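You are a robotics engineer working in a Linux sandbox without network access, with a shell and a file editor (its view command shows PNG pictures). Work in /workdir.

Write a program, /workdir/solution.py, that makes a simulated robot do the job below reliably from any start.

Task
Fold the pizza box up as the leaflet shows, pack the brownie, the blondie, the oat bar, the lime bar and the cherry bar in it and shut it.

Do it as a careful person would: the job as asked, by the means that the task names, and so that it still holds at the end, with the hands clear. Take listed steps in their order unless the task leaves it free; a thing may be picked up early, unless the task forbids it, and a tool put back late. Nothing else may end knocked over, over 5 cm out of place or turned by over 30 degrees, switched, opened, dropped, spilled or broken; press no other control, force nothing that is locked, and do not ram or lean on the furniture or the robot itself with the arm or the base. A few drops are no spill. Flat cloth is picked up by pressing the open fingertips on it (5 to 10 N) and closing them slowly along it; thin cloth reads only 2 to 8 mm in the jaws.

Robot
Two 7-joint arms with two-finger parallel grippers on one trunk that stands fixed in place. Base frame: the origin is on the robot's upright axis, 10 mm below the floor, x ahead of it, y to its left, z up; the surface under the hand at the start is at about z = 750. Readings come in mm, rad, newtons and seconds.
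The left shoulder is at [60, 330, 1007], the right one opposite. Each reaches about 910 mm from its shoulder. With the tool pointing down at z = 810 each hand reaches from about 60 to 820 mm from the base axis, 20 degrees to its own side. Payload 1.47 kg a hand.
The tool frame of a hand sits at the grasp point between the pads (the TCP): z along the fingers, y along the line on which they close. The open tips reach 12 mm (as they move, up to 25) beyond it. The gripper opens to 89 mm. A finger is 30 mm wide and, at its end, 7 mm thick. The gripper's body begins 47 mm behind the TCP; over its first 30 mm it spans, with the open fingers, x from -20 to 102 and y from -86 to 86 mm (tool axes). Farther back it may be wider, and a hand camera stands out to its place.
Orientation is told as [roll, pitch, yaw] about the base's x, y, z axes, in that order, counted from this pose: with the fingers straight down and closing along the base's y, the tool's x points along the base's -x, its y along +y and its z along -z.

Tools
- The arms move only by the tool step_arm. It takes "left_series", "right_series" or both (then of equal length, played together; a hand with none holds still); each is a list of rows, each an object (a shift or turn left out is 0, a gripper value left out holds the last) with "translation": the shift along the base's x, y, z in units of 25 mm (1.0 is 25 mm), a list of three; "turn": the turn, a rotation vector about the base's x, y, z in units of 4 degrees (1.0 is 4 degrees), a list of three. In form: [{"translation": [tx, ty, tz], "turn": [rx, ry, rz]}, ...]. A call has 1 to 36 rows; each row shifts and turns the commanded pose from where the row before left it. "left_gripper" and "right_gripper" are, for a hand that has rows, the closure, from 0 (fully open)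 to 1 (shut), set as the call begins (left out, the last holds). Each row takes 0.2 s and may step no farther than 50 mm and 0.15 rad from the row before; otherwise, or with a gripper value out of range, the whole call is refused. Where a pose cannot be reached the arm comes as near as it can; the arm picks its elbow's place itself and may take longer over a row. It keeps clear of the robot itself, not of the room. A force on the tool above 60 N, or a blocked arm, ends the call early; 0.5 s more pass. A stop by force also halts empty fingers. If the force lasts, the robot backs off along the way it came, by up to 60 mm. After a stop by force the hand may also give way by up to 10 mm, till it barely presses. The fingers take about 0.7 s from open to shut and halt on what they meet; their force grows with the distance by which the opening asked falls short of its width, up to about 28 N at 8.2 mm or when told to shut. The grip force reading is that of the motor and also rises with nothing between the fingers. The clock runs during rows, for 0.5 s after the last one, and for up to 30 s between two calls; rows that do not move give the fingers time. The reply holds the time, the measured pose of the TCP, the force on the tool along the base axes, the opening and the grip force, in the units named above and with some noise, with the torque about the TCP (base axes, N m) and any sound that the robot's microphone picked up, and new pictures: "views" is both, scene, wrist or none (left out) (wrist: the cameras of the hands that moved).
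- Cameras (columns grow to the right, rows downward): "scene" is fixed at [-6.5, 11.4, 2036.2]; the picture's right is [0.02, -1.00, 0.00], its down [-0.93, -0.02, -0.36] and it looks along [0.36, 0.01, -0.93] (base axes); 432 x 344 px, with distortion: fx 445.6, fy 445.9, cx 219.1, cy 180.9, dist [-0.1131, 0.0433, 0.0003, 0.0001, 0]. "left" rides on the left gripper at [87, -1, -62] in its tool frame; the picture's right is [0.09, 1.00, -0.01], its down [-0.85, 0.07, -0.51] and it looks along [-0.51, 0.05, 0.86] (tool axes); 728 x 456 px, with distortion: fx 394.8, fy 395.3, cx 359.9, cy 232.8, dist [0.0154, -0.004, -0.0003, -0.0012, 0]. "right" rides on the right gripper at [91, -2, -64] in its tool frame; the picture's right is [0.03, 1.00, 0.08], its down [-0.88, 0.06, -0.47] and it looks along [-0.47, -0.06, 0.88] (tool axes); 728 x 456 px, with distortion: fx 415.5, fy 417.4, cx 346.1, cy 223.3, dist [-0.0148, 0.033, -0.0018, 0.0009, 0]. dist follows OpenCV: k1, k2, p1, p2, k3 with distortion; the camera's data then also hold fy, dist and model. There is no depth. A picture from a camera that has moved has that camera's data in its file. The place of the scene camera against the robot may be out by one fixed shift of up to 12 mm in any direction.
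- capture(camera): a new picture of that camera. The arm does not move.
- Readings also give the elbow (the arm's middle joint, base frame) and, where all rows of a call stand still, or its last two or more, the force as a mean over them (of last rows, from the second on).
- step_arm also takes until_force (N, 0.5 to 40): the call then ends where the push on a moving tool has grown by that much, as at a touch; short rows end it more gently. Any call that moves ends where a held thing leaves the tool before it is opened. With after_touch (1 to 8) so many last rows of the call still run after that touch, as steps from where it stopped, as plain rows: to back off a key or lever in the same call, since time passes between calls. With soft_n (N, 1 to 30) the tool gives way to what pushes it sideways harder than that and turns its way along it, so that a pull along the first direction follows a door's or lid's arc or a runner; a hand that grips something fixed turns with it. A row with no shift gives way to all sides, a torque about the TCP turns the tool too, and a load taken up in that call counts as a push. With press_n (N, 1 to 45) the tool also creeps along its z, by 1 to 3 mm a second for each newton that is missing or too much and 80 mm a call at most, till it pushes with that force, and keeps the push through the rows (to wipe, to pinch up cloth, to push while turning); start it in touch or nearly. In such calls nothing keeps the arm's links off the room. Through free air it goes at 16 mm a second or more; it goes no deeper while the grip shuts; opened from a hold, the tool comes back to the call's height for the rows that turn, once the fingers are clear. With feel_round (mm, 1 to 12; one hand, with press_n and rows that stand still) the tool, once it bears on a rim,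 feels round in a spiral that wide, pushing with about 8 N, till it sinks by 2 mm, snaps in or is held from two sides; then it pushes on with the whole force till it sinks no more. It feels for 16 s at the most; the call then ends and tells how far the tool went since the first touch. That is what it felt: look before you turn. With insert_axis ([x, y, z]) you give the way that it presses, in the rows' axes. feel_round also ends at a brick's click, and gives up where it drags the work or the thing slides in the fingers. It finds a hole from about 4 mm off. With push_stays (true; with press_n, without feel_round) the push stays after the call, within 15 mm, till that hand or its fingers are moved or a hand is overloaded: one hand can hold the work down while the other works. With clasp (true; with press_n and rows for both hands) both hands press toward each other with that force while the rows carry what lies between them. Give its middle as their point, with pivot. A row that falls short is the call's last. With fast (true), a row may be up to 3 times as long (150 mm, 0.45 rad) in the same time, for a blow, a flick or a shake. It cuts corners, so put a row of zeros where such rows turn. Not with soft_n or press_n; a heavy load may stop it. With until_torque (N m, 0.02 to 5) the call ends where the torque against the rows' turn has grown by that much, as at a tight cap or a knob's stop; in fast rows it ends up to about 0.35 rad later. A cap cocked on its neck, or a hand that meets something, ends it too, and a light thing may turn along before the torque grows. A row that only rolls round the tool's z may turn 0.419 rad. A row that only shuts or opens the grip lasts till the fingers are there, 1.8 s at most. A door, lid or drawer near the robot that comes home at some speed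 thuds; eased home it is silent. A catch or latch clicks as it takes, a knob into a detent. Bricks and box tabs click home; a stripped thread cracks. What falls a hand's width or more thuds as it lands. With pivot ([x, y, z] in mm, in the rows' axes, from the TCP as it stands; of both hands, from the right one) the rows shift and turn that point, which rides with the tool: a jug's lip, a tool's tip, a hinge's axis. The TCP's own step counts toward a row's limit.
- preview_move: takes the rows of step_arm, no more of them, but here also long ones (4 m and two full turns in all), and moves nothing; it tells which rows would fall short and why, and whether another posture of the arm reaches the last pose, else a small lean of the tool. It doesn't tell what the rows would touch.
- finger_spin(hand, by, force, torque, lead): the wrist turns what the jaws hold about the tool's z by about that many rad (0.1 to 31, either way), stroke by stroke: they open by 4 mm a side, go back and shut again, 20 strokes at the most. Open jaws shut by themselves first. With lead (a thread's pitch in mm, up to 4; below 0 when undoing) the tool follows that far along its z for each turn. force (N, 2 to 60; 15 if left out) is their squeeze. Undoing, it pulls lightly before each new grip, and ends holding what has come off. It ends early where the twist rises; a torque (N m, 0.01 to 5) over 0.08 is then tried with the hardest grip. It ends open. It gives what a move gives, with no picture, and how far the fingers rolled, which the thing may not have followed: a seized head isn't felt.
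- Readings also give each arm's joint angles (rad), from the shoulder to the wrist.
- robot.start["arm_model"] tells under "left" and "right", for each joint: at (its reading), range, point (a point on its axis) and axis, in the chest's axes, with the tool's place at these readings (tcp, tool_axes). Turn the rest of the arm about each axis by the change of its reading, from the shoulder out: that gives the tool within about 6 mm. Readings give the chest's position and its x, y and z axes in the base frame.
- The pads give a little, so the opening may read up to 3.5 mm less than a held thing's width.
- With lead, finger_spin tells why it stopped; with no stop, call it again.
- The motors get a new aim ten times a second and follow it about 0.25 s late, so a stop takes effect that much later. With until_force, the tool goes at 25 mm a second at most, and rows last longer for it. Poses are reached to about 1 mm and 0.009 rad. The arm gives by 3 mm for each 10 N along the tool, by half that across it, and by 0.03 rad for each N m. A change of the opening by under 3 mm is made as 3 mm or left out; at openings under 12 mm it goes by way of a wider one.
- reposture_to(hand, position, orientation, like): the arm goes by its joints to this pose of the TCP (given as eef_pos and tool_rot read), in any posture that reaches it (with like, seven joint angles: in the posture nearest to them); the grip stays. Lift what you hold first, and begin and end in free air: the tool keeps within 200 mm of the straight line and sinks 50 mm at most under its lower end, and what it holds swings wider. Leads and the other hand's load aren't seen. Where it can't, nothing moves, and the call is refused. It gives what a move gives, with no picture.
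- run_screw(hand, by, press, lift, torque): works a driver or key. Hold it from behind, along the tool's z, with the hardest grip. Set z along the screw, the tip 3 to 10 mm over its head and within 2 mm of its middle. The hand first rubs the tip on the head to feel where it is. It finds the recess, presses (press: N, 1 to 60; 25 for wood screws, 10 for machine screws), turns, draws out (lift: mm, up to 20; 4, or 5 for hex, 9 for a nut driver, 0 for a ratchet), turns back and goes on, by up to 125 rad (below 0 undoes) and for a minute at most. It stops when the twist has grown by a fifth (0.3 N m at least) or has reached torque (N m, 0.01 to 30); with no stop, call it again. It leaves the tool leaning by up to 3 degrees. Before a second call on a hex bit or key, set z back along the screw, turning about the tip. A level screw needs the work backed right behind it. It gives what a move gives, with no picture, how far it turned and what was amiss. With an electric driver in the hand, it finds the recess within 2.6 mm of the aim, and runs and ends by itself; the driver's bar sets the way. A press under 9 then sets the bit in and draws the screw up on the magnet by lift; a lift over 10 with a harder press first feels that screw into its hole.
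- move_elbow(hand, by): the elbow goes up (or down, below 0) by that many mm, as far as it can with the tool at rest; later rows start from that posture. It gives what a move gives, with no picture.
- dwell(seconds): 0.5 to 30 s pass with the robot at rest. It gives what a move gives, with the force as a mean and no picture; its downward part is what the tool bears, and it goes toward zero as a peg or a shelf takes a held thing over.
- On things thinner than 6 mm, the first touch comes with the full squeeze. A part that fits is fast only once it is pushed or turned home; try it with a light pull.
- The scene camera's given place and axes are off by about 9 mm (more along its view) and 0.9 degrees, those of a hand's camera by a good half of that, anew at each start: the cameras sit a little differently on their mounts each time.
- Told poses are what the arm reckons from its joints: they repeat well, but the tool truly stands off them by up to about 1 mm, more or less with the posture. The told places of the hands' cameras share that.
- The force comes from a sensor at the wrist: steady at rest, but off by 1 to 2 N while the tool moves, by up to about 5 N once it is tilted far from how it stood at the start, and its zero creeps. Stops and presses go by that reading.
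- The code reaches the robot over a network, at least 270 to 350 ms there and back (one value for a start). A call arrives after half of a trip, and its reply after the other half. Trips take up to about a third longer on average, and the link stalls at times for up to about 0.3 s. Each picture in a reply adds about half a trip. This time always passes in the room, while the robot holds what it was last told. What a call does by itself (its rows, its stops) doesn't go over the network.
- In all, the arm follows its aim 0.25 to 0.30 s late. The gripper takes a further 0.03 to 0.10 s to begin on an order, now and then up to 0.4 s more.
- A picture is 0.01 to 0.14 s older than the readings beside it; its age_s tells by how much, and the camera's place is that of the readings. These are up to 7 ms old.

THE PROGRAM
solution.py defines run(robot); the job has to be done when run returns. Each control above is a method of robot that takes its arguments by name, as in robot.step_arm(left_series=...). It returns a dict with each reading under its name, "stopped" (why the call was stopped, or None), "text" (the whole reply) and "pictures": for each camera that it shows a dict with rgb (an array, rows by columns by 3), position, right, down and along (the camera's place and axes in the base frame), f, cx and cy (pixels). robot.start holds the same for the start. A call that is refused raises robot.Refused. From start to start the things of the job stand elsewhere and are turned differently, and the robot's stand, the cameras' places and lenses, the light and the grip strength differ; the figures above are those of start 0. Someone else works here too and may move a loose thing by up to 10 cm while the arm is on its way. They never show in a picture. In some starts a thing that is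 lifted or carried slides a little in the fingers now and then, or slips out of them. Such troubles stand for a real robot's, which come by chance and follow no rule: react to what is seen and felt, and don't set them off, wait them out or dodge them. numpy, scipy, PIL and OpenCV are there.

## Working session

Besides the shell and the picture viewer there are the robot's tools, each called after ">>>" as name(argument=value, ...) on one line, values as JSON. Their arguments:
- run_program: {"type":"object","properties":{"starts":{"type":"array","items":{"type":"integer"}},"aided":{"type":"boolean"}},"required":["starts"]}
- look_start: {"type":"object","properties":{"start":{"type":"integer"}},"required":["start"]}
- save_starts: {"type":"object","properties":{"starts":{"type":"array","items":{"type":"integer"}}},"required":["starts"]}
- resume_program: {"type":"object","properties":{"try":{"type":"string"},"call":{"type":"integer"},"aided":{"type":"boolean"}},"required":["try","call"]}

Start 0 reads:
time_s: 0.0
left_eef_pos: [439.7, 144.5, 1029.2]
left_tool_rot: [0.0, 0.0, 0.002]
left_wrist_force: [0.0, 0.0, 0.0]
left_torque: [0.0, 0.0, 0.0]
left_opening: 89.0
left_grasp_force: 0.0
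left_joint angles: [0.836, -0.201, -0.349, 2.063, -0.072, 1.269, -2.625]
left_elbow: [65.9, 350.1, 1304.0]
right_eef_pos: [486.3, -226.9, 991.3]
right_tool_rot: [0.0, 0.0, 0.0]
right_wrist_force: [0.0, 0.0, 0.0]
right_torque: [0.0, 0.0, 0.0]
right_opening: 89.0
right_grasp_force: 0.0
right_joint angles: [1.698, -0.52, -1.25, 2.075, -0.515, 1.285, -2.489]
right_elbow: [126.0, -454.0, 1269.0]
chest position: [0.1, 0.1, 1007.1]
chest axes: [[1.0, 0.0004, 0.0], [-0.0004, 1.0, 0.0], [0.0, 0.0, 1.0]]
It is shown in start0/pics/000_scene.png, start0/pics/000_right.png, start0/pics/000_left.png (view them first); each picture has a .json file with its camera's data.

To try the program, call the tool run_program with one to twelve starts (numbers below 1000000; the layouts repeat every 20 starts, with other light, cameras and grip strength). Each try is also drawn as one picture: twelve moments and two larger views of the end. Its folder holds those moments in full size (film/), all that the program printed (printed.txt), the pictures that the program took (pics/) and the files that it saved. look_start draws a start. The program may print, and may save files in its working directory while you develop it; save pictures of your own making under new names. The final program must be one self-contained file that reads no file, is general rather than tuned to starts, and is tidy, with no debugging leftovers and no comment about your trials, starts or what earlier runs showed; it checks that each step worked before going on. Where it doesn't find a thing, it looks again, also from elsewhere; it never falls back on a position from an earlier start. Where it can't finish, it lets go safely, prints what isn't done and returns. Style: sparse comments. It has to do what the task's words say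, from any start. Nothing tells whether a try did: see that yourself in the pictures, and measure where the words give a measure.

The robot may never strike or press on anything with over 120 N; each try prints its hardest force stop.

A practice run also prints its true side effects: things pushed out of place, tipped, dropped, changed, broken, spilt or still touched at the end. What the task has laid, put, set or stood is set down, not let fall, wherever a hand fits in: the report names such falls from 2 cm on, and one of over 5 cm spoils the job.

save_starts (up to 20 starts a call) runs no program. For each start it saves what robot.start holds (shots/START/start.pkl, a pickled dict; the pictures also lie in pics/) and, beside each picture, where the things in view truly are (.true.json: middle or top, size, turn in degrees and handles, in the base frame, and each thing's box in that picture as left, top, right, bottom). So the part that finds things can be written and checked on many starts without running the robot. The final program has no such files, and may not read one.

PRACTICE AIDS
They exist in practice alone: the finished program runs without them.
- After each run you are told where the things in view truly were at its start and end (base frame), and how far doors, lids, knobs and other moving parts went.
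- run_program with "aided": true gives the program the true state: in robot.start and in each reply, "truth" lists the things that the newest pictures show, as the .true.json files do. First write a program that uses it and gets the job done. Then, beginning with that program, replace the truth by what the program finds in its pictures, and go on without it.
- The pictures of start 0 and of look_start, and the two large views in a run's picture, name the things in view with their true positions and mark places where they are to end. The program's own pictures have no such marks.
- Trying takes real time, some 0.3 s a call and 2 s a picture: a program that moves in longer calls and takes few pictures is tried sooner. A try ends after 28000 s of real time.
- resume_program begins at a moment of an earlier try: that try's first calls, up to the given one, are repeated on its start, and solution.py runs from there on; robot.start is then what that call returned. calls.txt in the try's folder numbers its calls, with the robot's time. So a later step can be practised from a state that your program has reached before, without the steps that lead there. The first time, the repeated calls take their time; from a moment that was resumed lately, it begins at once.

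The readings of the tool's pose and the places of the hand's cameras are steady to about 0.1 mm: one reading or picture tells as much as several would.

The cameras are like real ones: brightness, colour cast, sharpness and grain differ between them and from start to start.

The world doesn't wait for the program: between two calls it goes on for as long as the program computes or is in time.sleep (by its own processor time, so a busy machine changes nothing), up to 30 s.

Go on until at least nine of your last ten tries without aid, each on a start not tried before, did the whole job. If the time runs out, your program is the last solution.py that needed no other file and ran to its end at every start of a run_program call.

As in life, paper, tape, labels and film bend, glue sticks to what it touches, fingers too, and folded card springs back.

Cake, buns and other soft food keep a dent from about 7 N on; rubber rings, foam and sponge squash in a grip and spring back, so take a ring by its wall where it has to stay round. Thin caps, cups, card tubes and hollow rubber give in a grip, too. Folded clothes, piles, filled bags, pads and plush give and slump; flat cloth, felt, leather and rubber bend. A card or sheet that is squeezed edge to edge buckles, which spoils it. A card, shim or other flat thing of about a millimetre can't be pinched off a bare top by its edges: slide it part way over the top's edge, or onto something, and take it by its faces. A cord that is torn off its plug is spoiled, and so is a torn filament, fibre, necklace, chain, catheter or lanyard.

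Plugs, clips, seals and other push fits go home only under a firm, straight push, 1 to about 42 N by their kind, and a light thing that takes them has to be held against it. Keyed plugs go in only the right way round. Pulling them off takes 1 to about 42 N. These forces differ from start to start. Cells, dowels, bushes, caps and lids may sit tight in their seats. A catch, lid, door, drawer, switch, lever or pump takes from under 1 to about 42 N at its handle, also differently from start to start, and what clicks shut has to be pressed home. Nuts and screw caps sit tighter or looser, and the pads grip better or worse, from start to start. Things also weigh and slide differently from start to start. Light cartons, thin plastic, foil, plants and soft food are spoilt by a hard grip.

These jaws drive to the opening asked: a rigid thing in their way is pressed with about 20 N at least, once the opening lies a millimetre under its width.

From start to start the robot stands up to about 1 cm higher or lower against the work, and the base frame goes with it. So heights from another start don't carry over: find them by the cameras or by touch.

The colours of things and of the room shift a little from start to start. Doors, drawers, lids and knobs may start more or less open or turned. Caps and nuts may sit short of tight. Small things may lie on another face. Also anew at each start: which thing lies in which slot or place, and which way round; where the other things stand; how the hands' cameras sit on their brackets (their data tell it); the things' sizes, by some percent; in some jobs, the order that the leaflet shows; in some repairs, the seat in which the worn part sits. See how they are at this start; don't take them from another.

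```bash
cd /workdir && ls -laR . | head -50 && cat start0/pics/*.json; nproc; free -g; python3 -c "import cv2, scipy, numpy; print(cv2.__version__, scipy.__version__, numpy.__version__)"
```

```text
.:
total 16
drwxr-xr-x  4 agent agent 4096 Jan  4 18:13 .
drwxr-xr-x 22 root  root  4096 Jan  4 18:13 ..
drwxr-xr-x  2 agent agent 4096 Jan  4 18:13 pics
drwxr-xr-x  3 agent agent 4096 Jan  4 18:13 start0

./pics:
total 8
drwxr-xr-x 2 agent agent 4096 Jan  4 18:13 .
drwxr-xr-x 4 agent agent 4096 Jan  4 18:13 ..

./start0:
total 12
drwxr-xr-x 3 agent agent 4096 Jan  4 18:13 .
drwxr-xr-x 4 agent agent 4096 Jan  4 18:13 ..
drwxr-xr-x 2 agent agent 4096 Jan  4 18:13 pics

./start0/pics:
total 1004
drwxr-xr-x 2 agent agent   4096 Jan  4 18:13 .
drwxr-xr-x 3 agent agent   4096 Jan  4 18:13 ..
-rw-r--r-- 1 agent agent    274 Jan  1  1970 000_left.json
-rw-r--r-- 1 agent agent 394178 Jan  1  1970 000_left.png
-rw-r--r-- 1 agent agent    276 Jan  1  1970 000_right.json
-rw-r--r-- 1 agent agent 381434 Jan  1  1970 000_right.png
-rw-r--r-- 1 agent agent    272 Jan  1  1970 000_scene.json
-rw-r--r-- 1 agent agent 221780 Jan  1  1970 000_scene.png
{"position": [353.0, 143.8, 1091.5], "right": [-0.0882, 0.996, 0.0106], "down": [0.8559, 0.0703, 0.5122], "along": [0.5096, 0.0542, -0.8587], "f": 394.8, "cx": 359.9, "cy": 232.8, "fy": 395.3, "dist": [0.0154, -0.004, -0.0003, -0.0012, 0], "model": "radial", "age_s": 0.039}{"position": [396.5, -229.2, 1055.8], "right": [-0.025, 0.9962, -0.0842], "down": [0.8815, 0.0617, 0.4681], "along": [0.4715, -0.0625, -0.8797], "f": 415.5, "cx": 346.1, "cy": 223.3, "fy": 417.4, "dist": [-0.0148, 0.033, -0.0018, 0.0009, 0], "model": "radial", "age_s": 0.032}{"position": [-6.5, 11.4, 2036.2], "right": [0.0172, -0.9999, 0.0], "down": [-0.9329, -0.0161, -0.3597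], "along": [0.3597, 0.0062, -0.9331], "f": 445.6, "cx": 219.1, "cy": 180.9, "fy": 445.9, "dist": [-0.1131, 0.0433, 0.0003, 0.0001, 0], "model": "radial", "age_s": 0.021}2
               total        used        free      shared  buff/cache   available
Mem:               3           0           3           0           0           3
Swap:              0           0           0
4.12.0 1.16.1 2.3.5
```

View /workdir/start0/pics/000_scene.png

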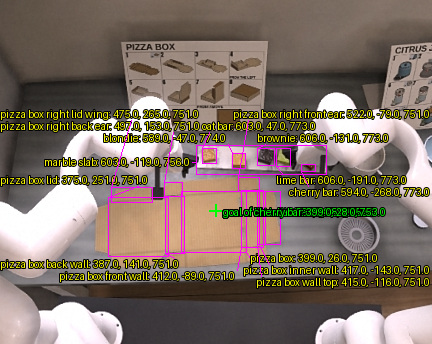

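View /workdir/start0/pics/000_right.png

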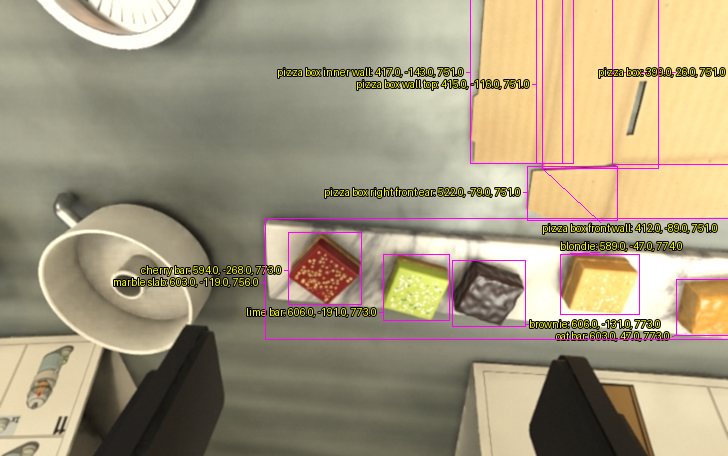

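View /workdir/start0/pics/000_left.png

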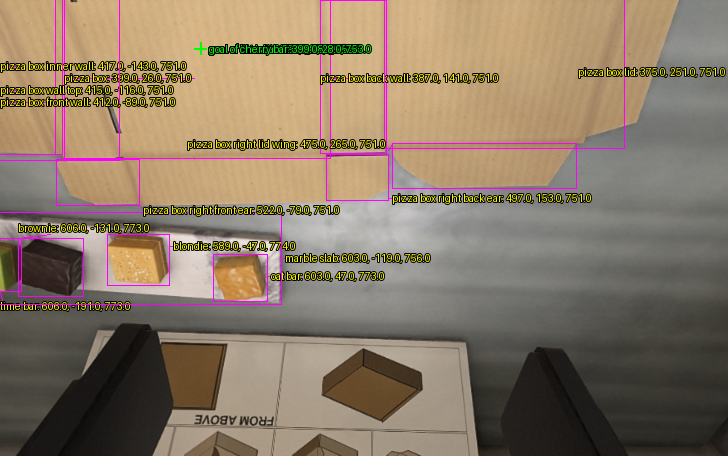

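>>> save_starts(starts=[0,1,2,3,4,5,6,7,8,9,10,11,12,13,14,15,16,17,18,19])

```text
shots/0: start.pkl, pics/000_scene.true.json, pics/000_right.true.json, pics/000_left.true.json
shots/1: start.pkl, pics/000_scene.true.json, pics/000_right.true.json, pics/000_left.true.json
shots/2: start.pkl, pics/000_scene.true.json, pics/000_right.true.json, pics/000_left.true.json
shots/3: start.pkl, pics/000_scene.true.json, pics/000_right.true.json, pics/000_left.true.json
shots/4: start.pkl, pics/000_scene.true.json, pics/000_right.true.json, pics/000_left.true.json
shots/5: start.pkl, pics/000_scene.true.json, pics/000_right.true.json, pics/000_left.true.json
shots/6: start.pkl, pics/000_scene.true.json, pics/000_right.true.json, pics/000_left.true.json
shots/7: start.pkl, pics/000_scene.true.json, pics/000_right.true.json, pics/000_left.true.json
shots/8: start.pkl, pics/000_scene.true.json, pics/000_right.true.json, pics/000_left.true.json
shots/9: start.pkl, pics/000_scene.true.json, pics/000_right.true.json, pics/000_left.true.json
shots/10: start.pkl, pics/000_scene.true.json, pics/000_right.true.json, pics/000_left.true.json
shots/11: start.pkl, pics/000_scene.true.json, pics/000_right.true.json, pics/000_left.true.json
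shots/12: start.pkl, pics/000_scene.true.json, pics/000_right.true.json, pics/000_left.true.json
shots/13: start.pkl, pics/000_scene.true.json, pics/000_right.true.json, pics/000_left.true.json
shots/14: start.pkl, pics/000_scene.true.json, pics/000_right.true.json, pics/000_left.true.json
shots/15: start.pkl, pics/000_scene.true.json, pics/000_right.true.json, pics/000_left.true.json
shots/16: start.pkl, pics/000_scene.true.json, pics/000_right.true.json, pics/000_left.true.json
shots/17: start.pkl, pics/000_scene.true.json, pics/000_right.true.json, pics/000_left.true.json
shots/18: start.pkl, pics/000_scene.true.json, pics/000_right.true.json, pics/000_left.true.json
shots/19: start.pkl, pics/000_scene.true.json, pics/000_right.true.json, pics/000_left.true.json
```

```bash
cd /workdir && ls shots/0 shots/0/pics && cat shots/0/pics/000_scene.true.json; echo; python3 -c "
import pickle
d=pickle.load(open('shots/0/start.pkl','rb'))
for k,v in d.items():
    if k=='pictures':
        for c,p in v.items(): print(c,{a:(b if a!='rgb' else b.shape) for a,b in p.items()})
    else: print(k,v)
"
```

```text
shots/0:
pics
start.pkl

shots/0/pics:
000_left.json
000_left.png
000_left.true.json
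000_right.json
000_right.png
000_right.true.json
000_scene.json
000_scene.png
000_scene.true.json
{"time_s": 0.0, "things": [{"name": "pizza box", "centre": [399.0, 26.0, 751.0], "size": [173.0, 183.0, 3.0], "yaw": 6.0, "tilt": 0, "foot_top_z": [750.0, 753.0], "box": [181, 191, 246, 252]}, {"name": "brownie", "centre": [606.0, -131.0, 773.0], "size": [45.0, 45.0, 22.0], "yaw": 163.0, "tilt": 0, "foot_top_z": [762.0, 785.0], "box": [257, 148, 274, 165]}, {"name": "pizza box inside", "top": [399.0, 28.0, 753.0], "size": [146.0, 146.0], "yaw": 6.0}, {"name": "blondie", "centre": [589.0, -47.0, 774.0], "size": [41.0, 41.0, 22.0], "yaw": 0.0, "tilt": 0, "foot_top_z": [762.0, 785.0], "box": [232, 153, 245, 168]}, {"name": "oat bar", "centre": [603.0, 47.0, 773.0], "size": [41.0, 41.0, 22.0], "yaw": 12.0, "tilt": 0, "foot_top_z": [762.0, 784.0], "box": [202, 148, 216, 163]}, {"name": "lime bar", "centre": [606.0, -191.0, 773.0], "size": [44.0, 44.0, 21.0], "yaw": 77.0, "tilt": 0, "foot_top_z": [762.0, 784.0], "box": [276, 148, 290, 166]}, {"name": "cherry bar", "centre": [594.0, -268.0, 773.0], "size": [44.0, 44.0, 21.0], "yaw": -38.0, "tilt": 0, "foot_top_z": [762.0, 784.0], "box": [301, 164, 315, 171]}, {"name": "pizza box inner wall", "centre": [417.0, -143.0, 751.0], "handles": [[419.0, -158.0, 751.0]], "moves": "turns", "axis": [-0.99, -0.11, 0.0], "pivot": [415.0, -119.0, 751.0], "now": 0.0, "shut_open": [90.0, 0.0], "box": [259, 191, 280, 244]}, {"name": "pizza box wall top", "centre": [415.0, -116.0, 751.0], "moves": "turns", "axis": [-0.99, -0.11, 0.0], "pivot": [414.0, -112.0, 751.0], "now": -0.0, "shut_open": [90.0, 0.0], "box": [257, 191, 265, 244]}, {"name": "pizza box back wall", "centre": [387.0, 141.0, 751.0], "moves": "turns", "axis": [0.99, 0.11, 0.0], "pivot":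 [389.0, 117.0, 751.0], "now": -0.0, "shut_open": [90.0, 0.0], "box": [165, 196, 184, 253]}, {"name": "marble slab", "centre": [603.0, -119.0, 756.0], "size": [405.0, 79.0, 13.0], "yaw": -91.0, "tilt": 0, "foot_top_z": [750.0, 762.0], "box": [196, 145, 326, 174]}, {"name": "pizza box right back ear", "centre": [497.0, 153.0, 751.0], "handles": [[490.0, 173.0, 751.0]], "moves": "turns", "axis": [0.99, 0.11, 0.0], "pivot": [500.0, 126.0, 751.0], "now": 0.0, "shut_open": [90.0, 0.0], "box": [164, 182, 182, 196]}, {"name": "pizza box right front ear", "centre": [522.0, -79.0, 751.0], "handles": [[520.0, -102.0, 751.0]], "moves": "turns", "axis": [-0.99, -0.11, 0.0], "pivot": [519.0, -49.0, 751.0], "now": -0.0, "shut_open": [90.0, 0.0], "box": [238, 177, 259, 191]}, {"name": "pizza box front wall", "centre": [412.0, -89.0, 751.0], "moves": "turns", "axis": [-0.99, -0.11, 0.0], "pivot": [409.0, -65.0, 751.0], "now": -0.0, "shut_open": [90.0, 0.0], "box": [241, 190, 263, 247]}, {"name": "pizza box lid", "centre": [375.0, 251.0, 751.0], "moves": "turns", "axis": [0.99, 0.11, 0.0], "pivot": [384.0, 165.0, 751.0], "now": 0.0, "shut_open": [90.0, 0.0], "box": [108, 197, 168, 256]}, {"name": "pizza box right lid wing", "centre": [475.0, 265.0, 751.0], "handles": [[487.0, 278.0, 751.0]], "moves": "turns", "axis": [0.11, -0.99, 0.0], "pivot": [456.0, 260.0, 751.0], "now": 0.0, "shut_open": [90.0, 0.0], "box": [111, 187, 152, 202]}]}
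stopped None
text time_s: 0.0
left_eef_pos: [439.7, 144.5, 1029.2]
left_tool_rot: [0.0, 0.0, 0.002]
left_wrist_force: [0.0, 0.0, 0.0]
left_torque: [0.0, 0.0, 0.0]
left_opening: 89.0
left_grasp_force: 0.0
left_joint angles: [0.836, -0.201, -0.349, 2.063, -0.072, 1.269, -2.625]
left_elbow: [65.9, 350.1, 1304.0]
right_eef_pos: [486.3, -226.9, 991.3]
right_tool_rot: [0.0, 0.0, 0.0]
right_wrist_force: [0.0, 0.0, 0.0]
right_torque: [0.0, 0.0, 0.0]
right_opening: 89.0
right_grasp_force: 0.0
right_joint angles: [1.698, -0.52, -1.25, 2.075, -0.515, 1.285, -2.489]
right_elbow: [126.0, -454.0, 1269.0]
chest position: [0.1, 0.1, 1007.1]
chest axes: [[1.0, 0.0004, 0.0], [-0.0004, 1.0, 0.0], [0.0, 0.0, 1.0]]
time_s 0.0
left_eef_pos [439.7, 144.5, 1029.2]
left_tool_rot [0.0, 0.0, 0.002]
left_wrist_force [0.0, 0.0, 0.0]
left_torque [0.0, 0.0, 0.0]
left_opening 89.0
left_grasp_force 0.0
left_joint angles [0.836, -0.201, -0.349, 2.063, -0.072, 1.269, -2.625]
left_elbow [65.9, 350.1, 1304.0]
right_eef_pos [486.3, -226.9, 991.3]
right_tool_rot [0.0, 0.0, 0.0]
right_wrist_force [0.0, 0.0, 0.0]
right_torque [0.0, 0.0, 0.0]
right_opening 89.0
right_grasp_force 0.0
right_joint angles [1.698, -0.52, -1.25, 2.075, -0.515, 1.285, -2.489]
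right_elbow [126.0, -454.0, 1269.0]
chest position [0.1, 0.1, 1007.1]
chest axes [[1.0, 0.0004, 0.0], [-0.0004, 1.0, 0.0], [0.0, 0.0, 1.0]]
scene {'position': array([  -6.5,   11.4, 2036.2]), 'right': array([ 0.0172, -0.9999,  0.    ]), 'down': array([-0.9329, -0.0161, -0.3597]), 'along': array([ 0.3597,  0.0062, -0.9331]), 'f': 445.6, 'cx': 219.1, 'cy': 180.9, 'fy': 445.9, 'dist': array([-1.131e-01,  4.330e-02,  3.000e-04,  1.000e-04,  0.000e+00]), 'model': 'radial', 'age_s': 0.021, 'rgb': (344, 432, 3)}
right {'position': array([ 396.5, -229.2, 1055.8]), 'right': array([-0.025 ,  0.9962, -0.0842]), 'down': array([0.8815, 0.0617, 0.4681]), 'along': array([ 0.4715, -0.0625, -0.8797]), 'f': 415.5, 'cx': 346.1, 'cy': 223.3, 'fy': 417.4, 'dist': array([-0.0148,  0.033 , -0.0018,  0.0009,  0.    ]), 'model': 'radial', 'age_s': 0.032, 'rgb': (456, 728, 3)}
left {'position': array([ 353. ,  143.8, 1091.5]), 'right': array([-0.0882,  0.996 ,  0.0106]), 'down': array([0.8559, 0.0703, 0.5122]), 'along': array([ 0.5096,  0.0542, -0.8587]), 'f': 394.8, 'cx': 359.9, 'cy': 232.8, 'fy': 395.3, 'dist': array([ 0.0154, -0.004 , -0.0003, -0.0012,  0.    ]), 'model': 'radial', 'age_s': 0.039, 'rgb': (456, 728, 3)}
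arm_model {'left': {'at': [0.83654, -0.20106, -0.34854, 2.0628, -0.07121, 1.26955, -2.62515], 'range': [[-3.05433, 3.05433], [-2.02458, 2.05949], [-3.05433, 3.05433], [-0.05236, 3.15905], [-3.05433, 3.05433], [-1.65806, 3.10669], [-3.05433, 3.05433]], 'point': [[60.0, 330.0, 0.0], [60.0, 330.0, 0.0], [20.8, 373.4, 287.1], [66.5, 349.6, 297.0], [373.7, 181.8, 268.9], [373.7, 181.8, 268.9], [439.7, 144.3, 171.9]], 'axis': [[0.0, 0.0, -1.0], [0.7423, 0.6701, 0.0], [0.1339, -0.1483, -0.9798], [0.4734, 0.8782, -0.0682], [-0.8306, 0.4709, 0.2973], [0.4931, 0.87, -0.0003], [0.0007, -0.0001, 1.0]], 'slides': [False, False, False, False, False, False, False], 'tcp': [439.6, 144.3, 22.1], 'tool_axes': [[-1.0, -0.0009, 0.0007], [-0.0009, 1.0, 0.0001], [-0.0007, 0.0001, -1.0]]}, 'right': {'at': [1.69821, -0.52046, -1.24896, 2.07467, -0.514, 1.28491, -2.48954], 'range': [[-3.05433, 3.05433], [-2.02458, 2.05949], [-3.05433, 3.05433], [-0.05236, 3.15905], [-3.05433, 3.05433], [-1.65806, 3.10669], [-3.05433, 3.05433]], 'point': [[60.0, -330.0, 0.0], [60.0, -330.0, 0.0], [78.5, -474.5, 254.2], [126.1, -453.9, 262.5], [425.6, -273.3, 231.0], [425.6, -273.3, 231.0], [486.1, -227.1, 134.0]], 'axis': [[0.0, 0.0, 1.0], [-0.9919, -0.1271, 0.0], [0.0632, -0.4932, 0.8676], [-0.4184, 0.7762, 0.4717], [0.763, 0.5821, -0.2812], [-0.6066, 0.795, -0.0002], [0.0008, 0.0004, -1.0]], 'slides': [False, False, False, False, False, False, False], 'tcp': [486.2, -227.1, -15.8], 'tool_axes': [[-1.0, 0.0002, -0.0008], [0.0002, 1.0, 0.0004], [0.0008, 0.0004, -1.0]]}}
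```

```bash
cd /workdir && mkdir -p v && python3 -c "
import cv2,numpy as np
ims=[cv2.imread(f'shots/{i}/pics/000_scene.png') for i in range(20)]
for i,im in enumerate(ims): cv2.putText(im,str(i),(5,20),0,0.7,(0,255,255),2)
for k in range(2):
    rows=[np.hstack([ims[j] for j in range(k*10+r*4,min(k*10+r*4+4,k*10+10))]+[np.zeros_like(ims[0])]*(2 if r==2 else 0)) for r in range(3)]
    cv2.imwrite(f'v/scenes{k}.png',np.vstack(rows))
"
python3 -c "
import json
for i in range(20):
    T={}
    for c in ['scene','left','right']:
        for t in json.load(open(f'/workdir/shots/{i}/pics/000_{c}.true.json'))['things']: T[t['name']]=t
    b=T['pizza box']; s=T['marble slab']
    print(i,b['centre'],b['size'],b['yaw'],b['foot_top_z'],T['pizza box inside']['size'],'slab',s['centre'],s['size'],s['yaw'], [n for n in T if not n.startswith('pizza') and n not in ('marble slab','brownie','blondie','oat bar','lime bar','cherry bar')])
"
```

```text
0 [399.0, 26.0, 751.0] [173.0, 183.0, 3.0] 6.0 [750.0, 753.0] [146.0, 146.0] slab [603.0, -119.0, 756.0] [405.0, 79.0, 13.0] -91.0 []Traceback (most recent call last):
  File "<string>", line 7, in <module>
    b=T['pizza box']; s=T['marble slab']
                        ~^^^^^^^^^^^^^^^
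KeyError: 'marble slab'
```

View /workdir/v/scenes0.png

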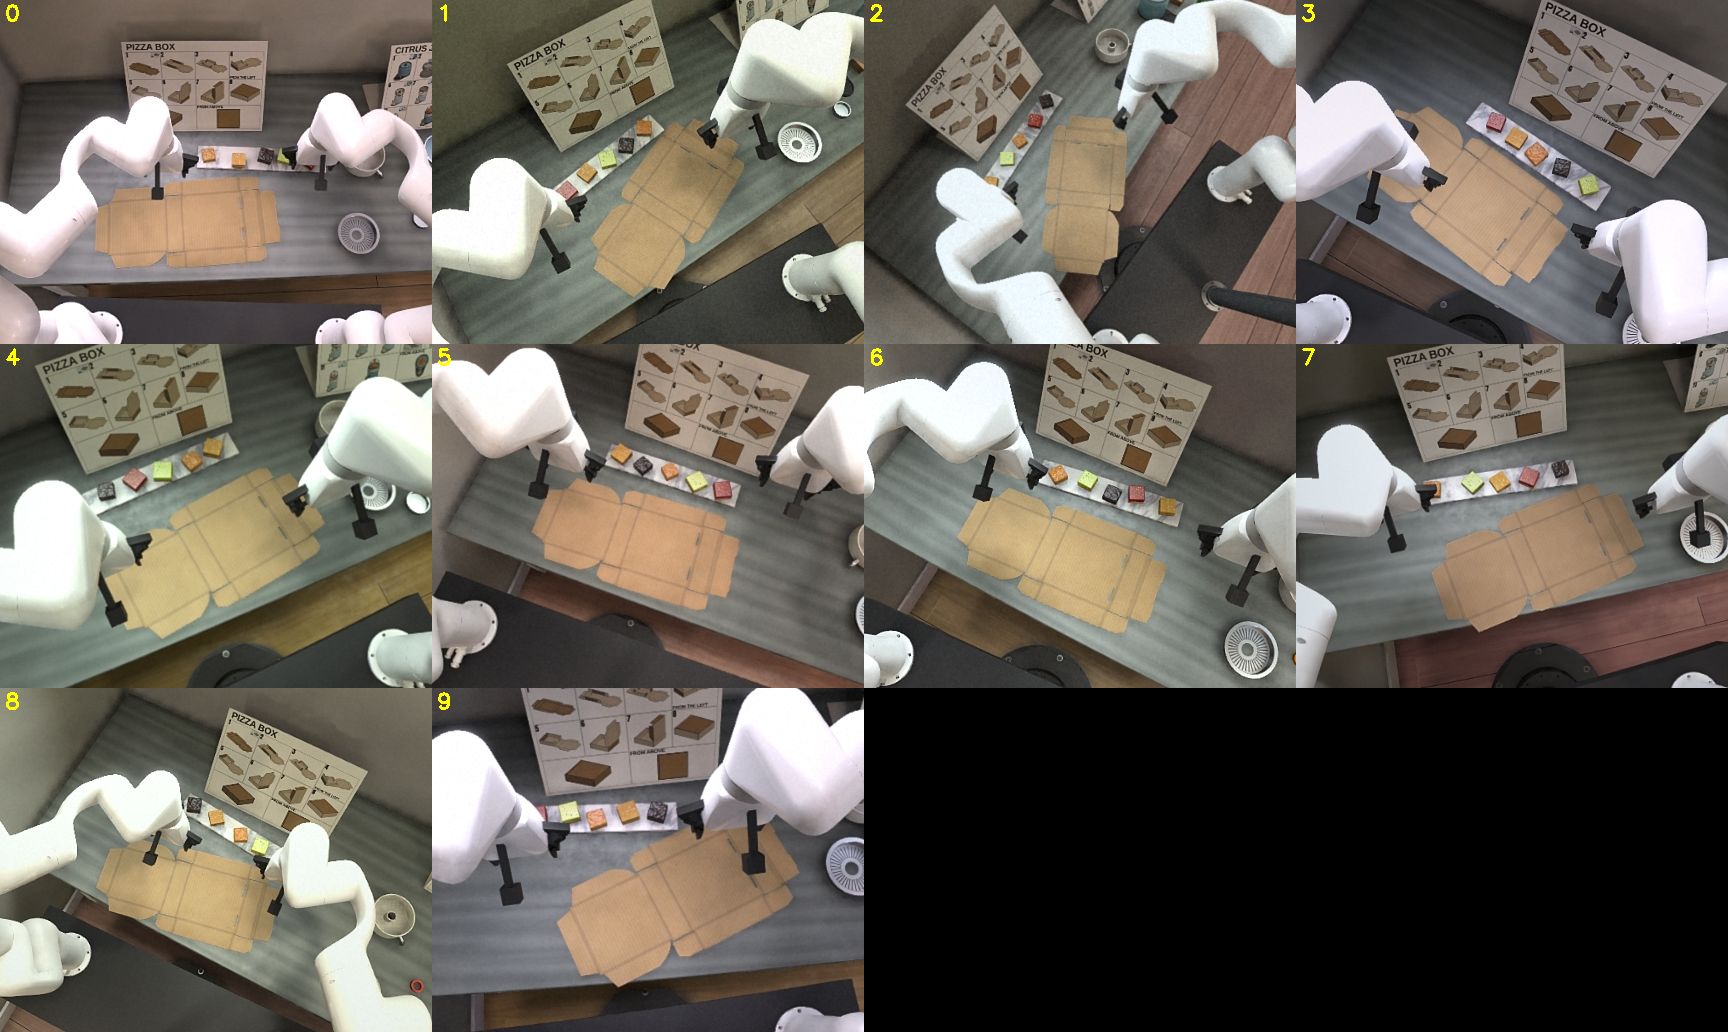

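View /workdir/v/scenes1.png

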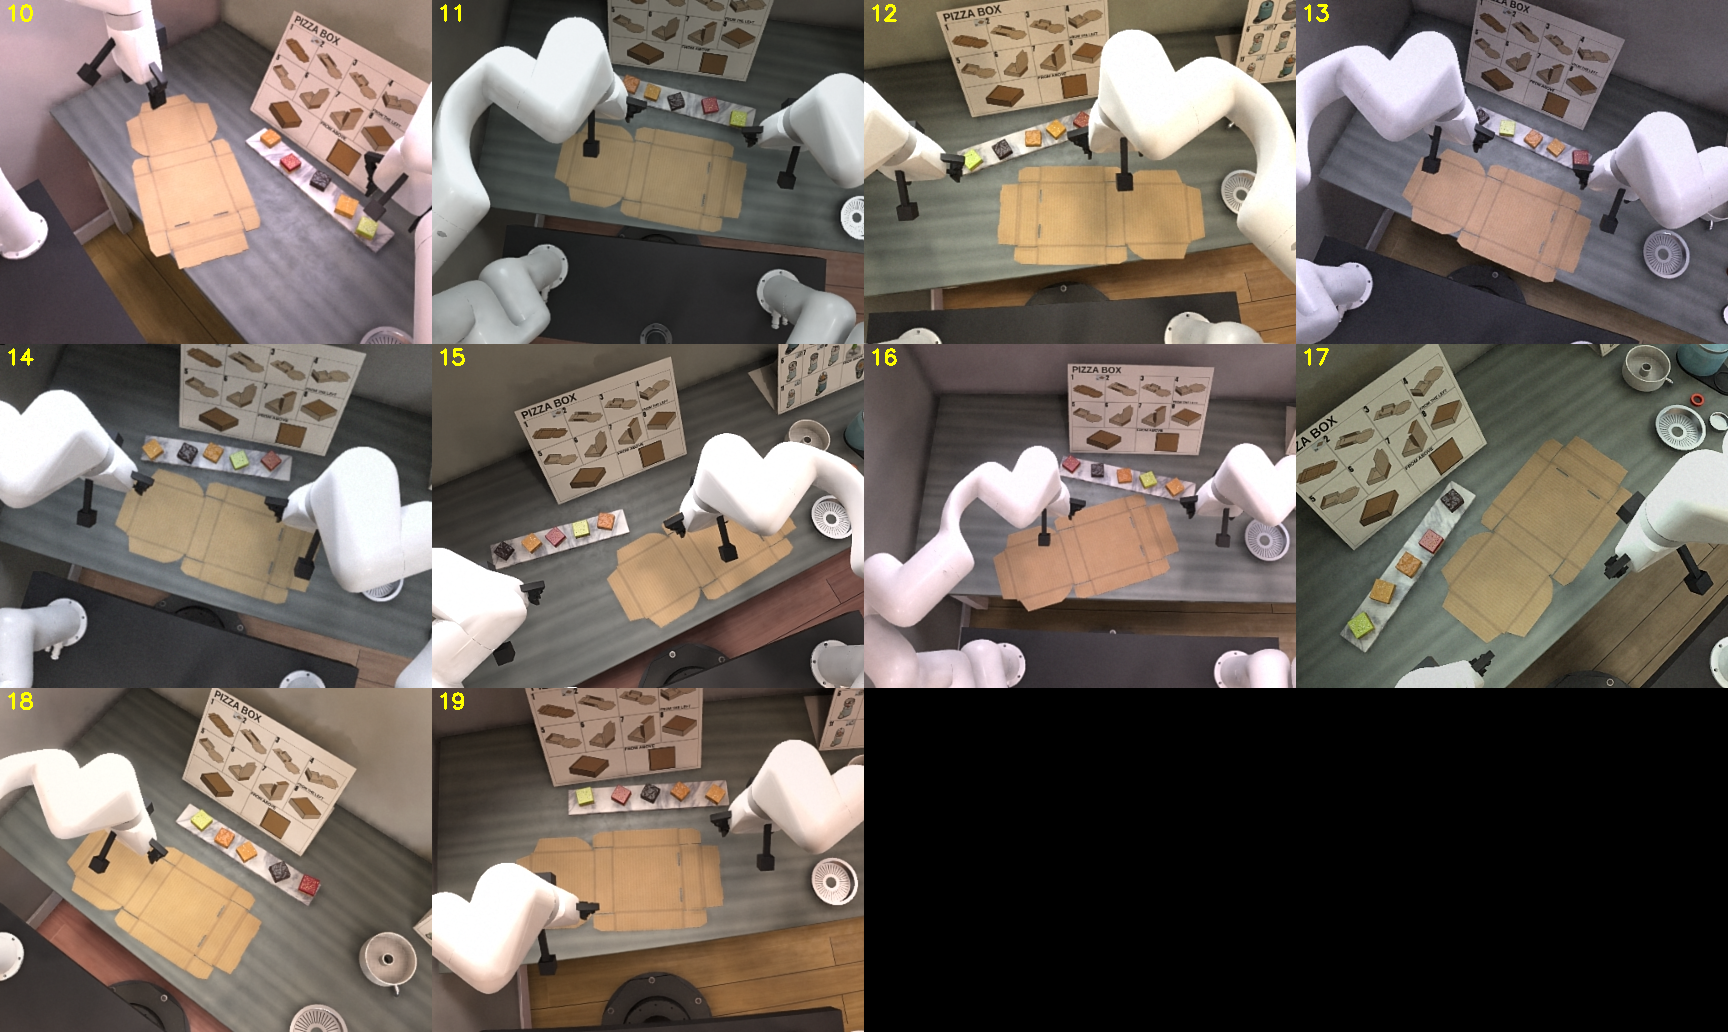

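```bash
cd /workdir && python3 -c "
import json,pickle
names=set()
for i in range(20):
    T={}
    for c in ['scene','left','right']:
        for t in json.load(open(f'/workdir/shots/{i}/pics/000_{c}.true.json'))['things']: T[t['name']]=t
    names|=set(T)
    b=T['pizza box']; s=T.get('marble slab',{})
    d=pickle.load(open(f'shots/{i}/start.pkl','rb'))
    print(i,b['centre'],b['size'],b['yaw'],b['foot_top_z'],T.get('pizza box inside',{}).get('size'),'slab',s.get('centre'),s.get('size'),s.get('yaw'), d['left_eef_pos'],d['right_eef_pos'],d['chest position'])
    print('    ',[(n,T[n]['centre'],T[n]['size'],T[n]['yaw']) for n in ('brownie','blondie','oat bar','lime bar','cherry bar') if n in T])
print(names)
"
```

```text
0 [399.0, 26.0, 751.0] [173.0, 183.0, 3.0] 6.0 [750.0, 753.0] [146.0, 146.0] slab [603.0, -119.0, 756.0] [405.0, 79.0, 13.0] -91.0 [439.7, 144.5, 1029.2] [486.3, -226.9, 991.3] [0.1, 0.1, 1007.1]
     [('brownie', [606.0, -131.0, 773.0], [45.0, 45.0, 22.0], 163.0), ('blondie', [589.0, -47.0, 774.0], [41.0, 41.0, 22.0], 0.0), ('oat bar', [603.0, 47.0, 773.0], [41.0, 41.0, 22.0], 12.0), ('lime bar', [606.0, -191.0, 773.0], [44.0, 44.0, 21.0], 77.0), ('cherry bar', [594.0, -268.0, 773.0], [44.0, 44.0, 21.0], -38.0)]
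1 [460.0, -171.0, 744.0] [173.0, 183.0, 3.0] 29.0 [742.0, 745.0] [146.0, 146.0] slab None None None [427.1, 177.8, 1013.8] [431.9, -232.8, 1056.1] [-0.0, 0.0, 1006.9]
     [('brownie', [628.0, -67.0, 766.0], [45.0, 45.0, 22.0], 58.0), ('blondie', [602.0, 72.0, 765.0], [45.0, 45.0, 20.0], 26.0), ('oat bar', [655.0, -141.0, 765.0], [47.0, 47.0, 21.0], 152.0), ('lime bar', [612.0, 2.0, 766.0], [46.0, 46.0, 22.0], 169.0), ('cherry bar', [575.0, 146.0, 766.0], [46.0, 46.0, 22.0], 109.0)]
2 [469.0, -78.0, 736.0] [173.0, 183.0, 3.0] 33.0 [735.0, 738.0] [146.0, 146.0] slab None None None [519.3, 229.7, 975.5] [423.0, -188.2, 1031.2] [-0.1, -0.2, 1007.0]
     [('brownie', [740.0, -176.0, 758.0], [48.0, 48.0, 23.0], -33.0), ('blondie', [679.0, 179.0, 758.0], [44.0, 44.0, 23.0], 122.0), ('oat bar', [708.0, 3.0, 758.0], [44.0, 44.0, 22.0], 78.0), ('lime bar', [697.0, 80.0, 757.0], [47.0, 47.0, 21.0], -48.0), ('cherry bar', [718.0, -89.0, 757.0], [47.0, 47.0, 21.0], 27.0)]
3 [453.0, 86.0, 738.0] [173.0, 183.0, 3.0] -15.0 [737.0, 740.0] [146.0, 146.0] slab None None None [416.8, 204.0, 1053.9] [427.0, -179.0, 1032.2] [0.1, -0.0, 1006.9]
     [('brownie', [616.0, -50.0, 759.0], [41.0, 41.0, 21.0], -84.0), ('blondie', [644.0, 83.0, 760.0], [44.0, 44.0, 23.0], -101.0), ('oat bar', [624.0, 21.0, 761.0], [47.0, 47.0, 24.0], -117.0), ('lime bar', [598.0, -127.0, 760.0], [41.0, 41.0, 22.0], 127.0), ('cherry bar', [664.0, 147.0, 760.0], [41.0, 41.0, 22.0], 91.0)]
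4 [467.0, -139.0, 741.0] [173.0, 183.0, 3.0] 6.0 [739.0, 742.0] [146.0, 146.0] slab None None None [437.5, 152.3, 1018.5] [402.0, -229.3, 1036.4] [0.1, -0.0, 1006.9]
     [('brownie', [702.0, 136.0, 762.0], [43.0, 43.0, 23.0], -11.0), ('blondie', [706.0, -161.0, 762.0], [44.0, 44.0, 23.0], -38.0), ('oat bar', [693.0, -96.0, 762.0], [44.0, 44.0, 23.0], 16.0), ('lime bar', [695.0, -16.0, 762.0], [47.0, 47.0, 24.0], 156.0), ('cherry bar', [703.0, 58.0, 762.0], [47.0, 47.0, 24.0], 120.0)]
5 [408.0, -58.0, 739.0] [173.0, 183.0, 3.0] 2.0 [738.0, 741.0] [146.0, 146.0] slab None None None [433.3, 161.7, 1023.9] [560.0, -274.3, 975.8] [0.0, -0.1, 1007.1]
     [('brownie', [610.0, 66.0, 762.0], [43.0, 43.0, 24.0], 61.0), ('blondie', [625.0, 136.0, 761.0], [46.0, 46.0, 22.0], -109.0), ('oat bar', [617.0, -12.0, 762.0], [41.0, 41.0, 23.0], 44.0), ('lime bar', [610.0, -92.0, 761.0], [47.0, 47.0, 22.0], -44.0), ('cherry bar', [609.0, -167.0, 761.0], [47.0, 47.0, 22.0], 113.0)]
6 [460.0, -27.0, 734.0] [173.0, 183.0, 3.0] 0.0 [733.0, 736.0] [146.0, 146.0] slab None None None [523.8, 177.2, 980.6] [503.5, -286.2, 1023.7] [0.0, -0.1, 1007.1]
     [('brownie', [668.0, -16.0, 755.0], [45.0, 45.0, 21.0], -3.0), ('blondie', [692.0, -168.0, 755.0], [44.0, 44.0, 22.0], 16.0), ('oat bar', [666.0, 146.0, 755.0], [44.0, 44.0, 22.0], 142.0), ('lime bar', [681.0, 62.0, 756.0], [44.0, 44.0, 24.0], 172.0), ('cherry bar', [694.0, -77.0, 756.0], [44.0, 44.0, 24.0], 20.0)]
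7 [508.0, -131.0, 734.0] [173.0, 183.0, 3.0] 8.0 [733.0, 736.0] [146.0, 146.0] slab None None None [617.7, 212.7, 980.4] [491.6, -295.2, 1004.9] [-0.0, 0.1, 1006.8]
     [('brownie', [712.0, -173.0, 757.0], [41.0, 41.0, 22.0], -176.0), ('blondie', [716.0, -4.0, 756.0], [44.0, 44.0, 20.0], -161.0), ('oat bar', [740.0, 178.0, 757.0], [45.0, 45.0, 23.0], -12.0), ('lime bar', [731.0, 68.0, 757.0], [46.0, 46.0, 22.0], -147.0), ('cherry bar', [709.0, -84.0, 757.0], [46.0, 46.0, 22.0], 53.0)]
8 [389.0, 18.0, 747.0] [173.0, 183.0, 3.0] 9.0 [745.0, 748.0] [146.0, 146.0] slab None None None [433.8, 160.8, 1002.4] [441.1, -141.1, 1025.4] [-0.1, 0.0, 1006.9]
     [('brownie', [636.0, 197.0, 770.0], [47.0, 47.0, 23.0], -163.0), ('blondie', [626.0, 115.0, 769.0], [45.0, 45.0, 21.0], -54.0), ('oat bar', [604.0, 22.0, 769.0], [44.0, 44.0, 22.0], -64.0), ('lime bar', [595.0, -48.0, 769.0], [46.0, 46.0, 22.0], 94.0), ('cherry bar', [575.0, -156.0, 769.0], [46.0, 46.0, 22.0], 154.0)]
9 [427.0, -192.0, 750.0] [173.0, 183.0, 3.0] 19.0 [748.0, 751.0] [146.0, 146.0] slab None None None [437.1, 153.5, 1051.3] [429.2, -173.7, 1072.2] [0.0, -0.0, 1006.9]
     [('brownie', [599.0, -97.0, 771.0], [43.0, 43.0, 24.0], -114.0), ('blondie', [608.0, -28.0, 770.0], [44.0, 44.0, 22.0], -77.0), ('oat bar', [601.0, 47.0, 770.0], [43.0, 43.0, 20.0], -170.0), ('lime bar', [626.0, 108.0, 771.0], [44.0, 44.0, 24.0], -82.0), ('cherry bar', [627.0, 184.0, 771.0], [44.0, 44.0, 24.0], -89.0)]
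10 [452.0, 169.0, 745.0] [173.0, 183.0, 3.0] -22.0 [744.0, 747.0] [146.0, 146.0] slab [698.0, -13.0, 750.0] [440.0, 76.0, 12.0] 91.0 [405.8, 221.7, 1078.4] [626.8, -224.3, 980.9] [-0.2, -0.0, 1007.2]
     [('brownie', [708.0, -21.0, 766.0], [44.0, 44.0, 21.0], 16.0), ('blondie', [700.0, -113.0, 767.0], [46.0, 46.0, 21.0], 23.0), ('oat bar', [707.0, 160.0, 767.0], [43.0, 43.0, 22.0], 1.0), ('lime bar', [691.0, -182.0, 767.0], [41.0, 41.0, 22.0], -70.0), ('cherry bar', [689.0, 66.0, 767.0], [41.0, 41.0, 22.0], -95.0)]
11 [351.0, -15.0, 740.0] [173.0, 183.0, 3.0] -5.0 [739.0, 742.0] [146.0, 146.0] slab None None None [433.5, 163.0, 1060.2] [420.0, -194.6, 1010.1] [-0.0, 0.1, 1007.1]
     [('brownie', [575.0, 11.0, 763.0], [45.0, 45.0, 23.0], -156.0), ('blondie', [595.0, 83.0, 763.0], [41.0, 41.0, 24.0], -14.0), ('oat bar', [615.0, 151.0, 762.0], [47.0, 47.0, 23.0], 73.0), ('lime bar', [541.0, -174.0, 762.0], [43.0, 43.0, 21.0], -5.0), ('cherry bar', [573.0, -89.0, 762.0], [43.0, 43.0, 21.0], -163.0)]
12 [392.0, -59.0, 735.0] [173.0, 183.0, 3.0] 177.0 [734.0, 737.0] [146.0, 146.0] slab None None None [417.4, 200.5, 1026.6] [436.9, -153.1, 1058.8] [-0.2, -0.1, 1007.0]
     [('brownie', [580.0, 125.0, 757.0], [45.0, 45.0, 22.0], 120.0), ('blondie', [631.0, -26.0, 757.0], [42.0, 42.0, 22.0], -138.0), ('oat bar', [608.0, 39.0, 756.0], [45.0, 45.0, 20.0], -92.0), ('lime bar', [553.0, 210.0, 757.0], [44.0, 44.0, 22.0], 129.0), ('cherry bar', [652.0, -105.0, 757.0], [44.0, 44.0, 22.0], -38.0)]
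13 [380.0, -63.0, 732.0] [173.0, 183.0, 3.0] -5.0 [730.0, 733.0] [146.0, 146.0] slab None None None [449.2, 111.7, 1053.9] [449.9, -219.0, 1016.2] [-0.2, 0.1, 1007.0]
     [('brownie', [650.0, 147.0, 754.0], [42.0, 42.0, 22.0], -28.0), ('blondie', [621.0, -104.0, 753.0], [42.0, 42.0, 22.0], -115.0), ('oat bar', [628.0, -31.0, 754.0], [46.0, 46.0, 24.0], -113.0), ('lime bar', [638.0, 56.0, 753.0], [46.0, 46.0, 21.0], -81.0), ('cherry bar', [610.0, -183.0, 753.0], [46.0, 46.0, 21.0], -163.0)]
14 [407.0, -77.0, 748.0] [173.0, 183.0, 3.0] -2.0 [747.0, 750.0] [146.0, 146.0] slab None None None [416.5, 201.9, 1038.5] [433.9, -161.7, 1067.3] [-0.2, -0.2, 1007.1]
     [('brownie', [594.0, 142.0, 771.0], [46.0, 46.0, 24.0], -101.0), ('blondie', [578.0, 237.0, 770.0], [44.0, 44.0, 22.0], -127.0), ('oat bar', [615.0, 74.0, 771.0], [46.0, 46.0, 23.0], 76.0), ('lime bar', [614.0, 0.0, 770.0], [42.0, 42.0, 21.0], 39.0), ('cherry bar', [637.0, -84.0, 770.0], [42.0, 42.0, 21.0], 149.0)]
15 [476.0, -203.0, 741.0] [173.0, 183.0, 3.0] 11.0 [739.0, 742.0] [146.0, 146.0] slab None None None [419.9, 329.9, 1047.2] [456.1, -77.8, 1035.0] [0.2, -0.0, 1007.2]
     [('brownie', [639.0, 401.0, 761.0], [41.0, 41.0, 21.0], 38.0), ('blondie', [635.0, 323.0, 761.0], [41.0, 41.0, 22.0], -64.0), ('oat bar', [627.0, 108.0, 762.0], [45.0, 45.0, 23.0], -30.0), ('lime bar', [629.0, 181.0, 761.0], [42.0, 42.0, 22.0], -4.0), ('cherry bar', [630.0, 255.0, 761.0], [42.0, 42.0, 22.0], -63.0)]
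16 [428.0, 35.0, 744.0] [173.0, 183.0, 3.0] 19.0 [742.0, 745.0] [146.0, 146.0] slab None None None [421.8, 189.4, 1043.0] [422.2, -189.3, 1080.4] [0.1, -0.1, 1007.1]
     [('brownie', [663.0, 83.0, 765.0], [42.0, 42.0, 22.0], -87.0), ('blondie', [614.0, -161.0, 765.0], [44.0, 44.0, 23.0], -144.0), ('oat bar', [648.0, -3.0, 764.0], [46.0, 46.0, 20.0], 9.0), ('lime bar', [636.0, -77.0, 765.0], [43.0, 43.0, 23.0], 114.0), ('cherry bar', [682.0, 167.0, 765.0], [43.0, 43.0, 23.0], -36.0)]
17 [600.0, -281.0, 736.0] [173.0, 183.0, 3.0] 10.0 [734.0, 737.0] [146.0, 146.0] slab [730.0, 69.0, 740.0] [443.0, 74.0, 11.0] -74.0 [439.6, 143.8, 989.0] [409.3, -216.1, 1071.9] [-0.0, -0.1, 1006.9]
     [('brownie', [778.0, -100.0, 758.0], [42.0, 42.0, 24.0], -178.0), ('blondie', [714.0, 157.0, 756.0], [46.0, 46.0, 21.0], -58.0), ('oat bar', [723.0, 75.0, 757.0], [46.0, 46.0, 23.0], 106.0), ('lime bar', [685.0, 239.0, 756.0], [43.0, 43.0, 21.0], -97.0), ('cherry bar', [732.0, 1.0, 756.0], [43.0, 43.0, 21.0], -165.0)]
18 [444.0, 9.0, 741.0] [173.0, 183.0, 3.0] 3.0 [740.0, 743.0] [146.0, 146.0] slab None None None [447.5, 118.8, 1037.7] [339.1, -617.1, 998.7] [-0.1, 0.0, 1007.1]
     [('brownie', [672.0, -146.0, 763.0], [47.0, 47.0, 23.0], -33.0), ('blondie', [670.0, -40.0, 763.0], [44.0, 44.0, 22.0], 66.0), ('oat bar', [669.0, 34.0, 763.0], [46.0, 46.0, 22.0], -86.0), ('lime bar', [677.0, 117.0, 763.0], [46.0, 46.0, 22.0], 170.0), ('cherry bar', [684.0, -231.0, 763.0], [46.0, 46.0, 22.0], -169.0)]
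19 [533.0, -1.0, 732.0] [173.0, 183.0, 3.0] -1.0 [731.0, 734.0] [146.0, 146.0] slab None None None [429.7, 171.1, 996.8] [578.7, -208.6, 986.3] [-0.0, -0.1, 1006.9]
     [('brownie', [764.0, -23.0, 754.0], [44.0, 44.0, 23.0], 59.0), ('blondie', [750.0, -201.0, 753.0], [42.0, 42.0, 21.0], 141.0), ('oat bar', [764.0, -105.0, 753.0], [42.0, 42.0, 21.0], -43.0), ('lime bar', [766.0, 156.0, 753.0], [42.0, 42.0, 23.0], 101.0), ('cherry bar', [763.0, 57.0, 753.0], [42.0, 42.0, 23.0], 147.0)]
{'oat bar', 'pizza box left front ear', 'pizza box left lid wing', 'pizza box back wall', 'pizza box lid flap', 'lime bar', 'pizza box left back ear', 'pizza box right back ear', 'pizza box right lid wing', 'pizza box right side', 'marble slab', 'blondie', 'spouted juice bowl', 'pulp strainer', 'pizza box front wall', 'pizza box inside', 'pizza box lid', 'pizza box right front ear', 'pizza box', 'pizza box wall top', 'juicer base', 'brownie', 'pizza box inner wall', 'drip dish', 'cherry bar', 'pizza box left side'}
```

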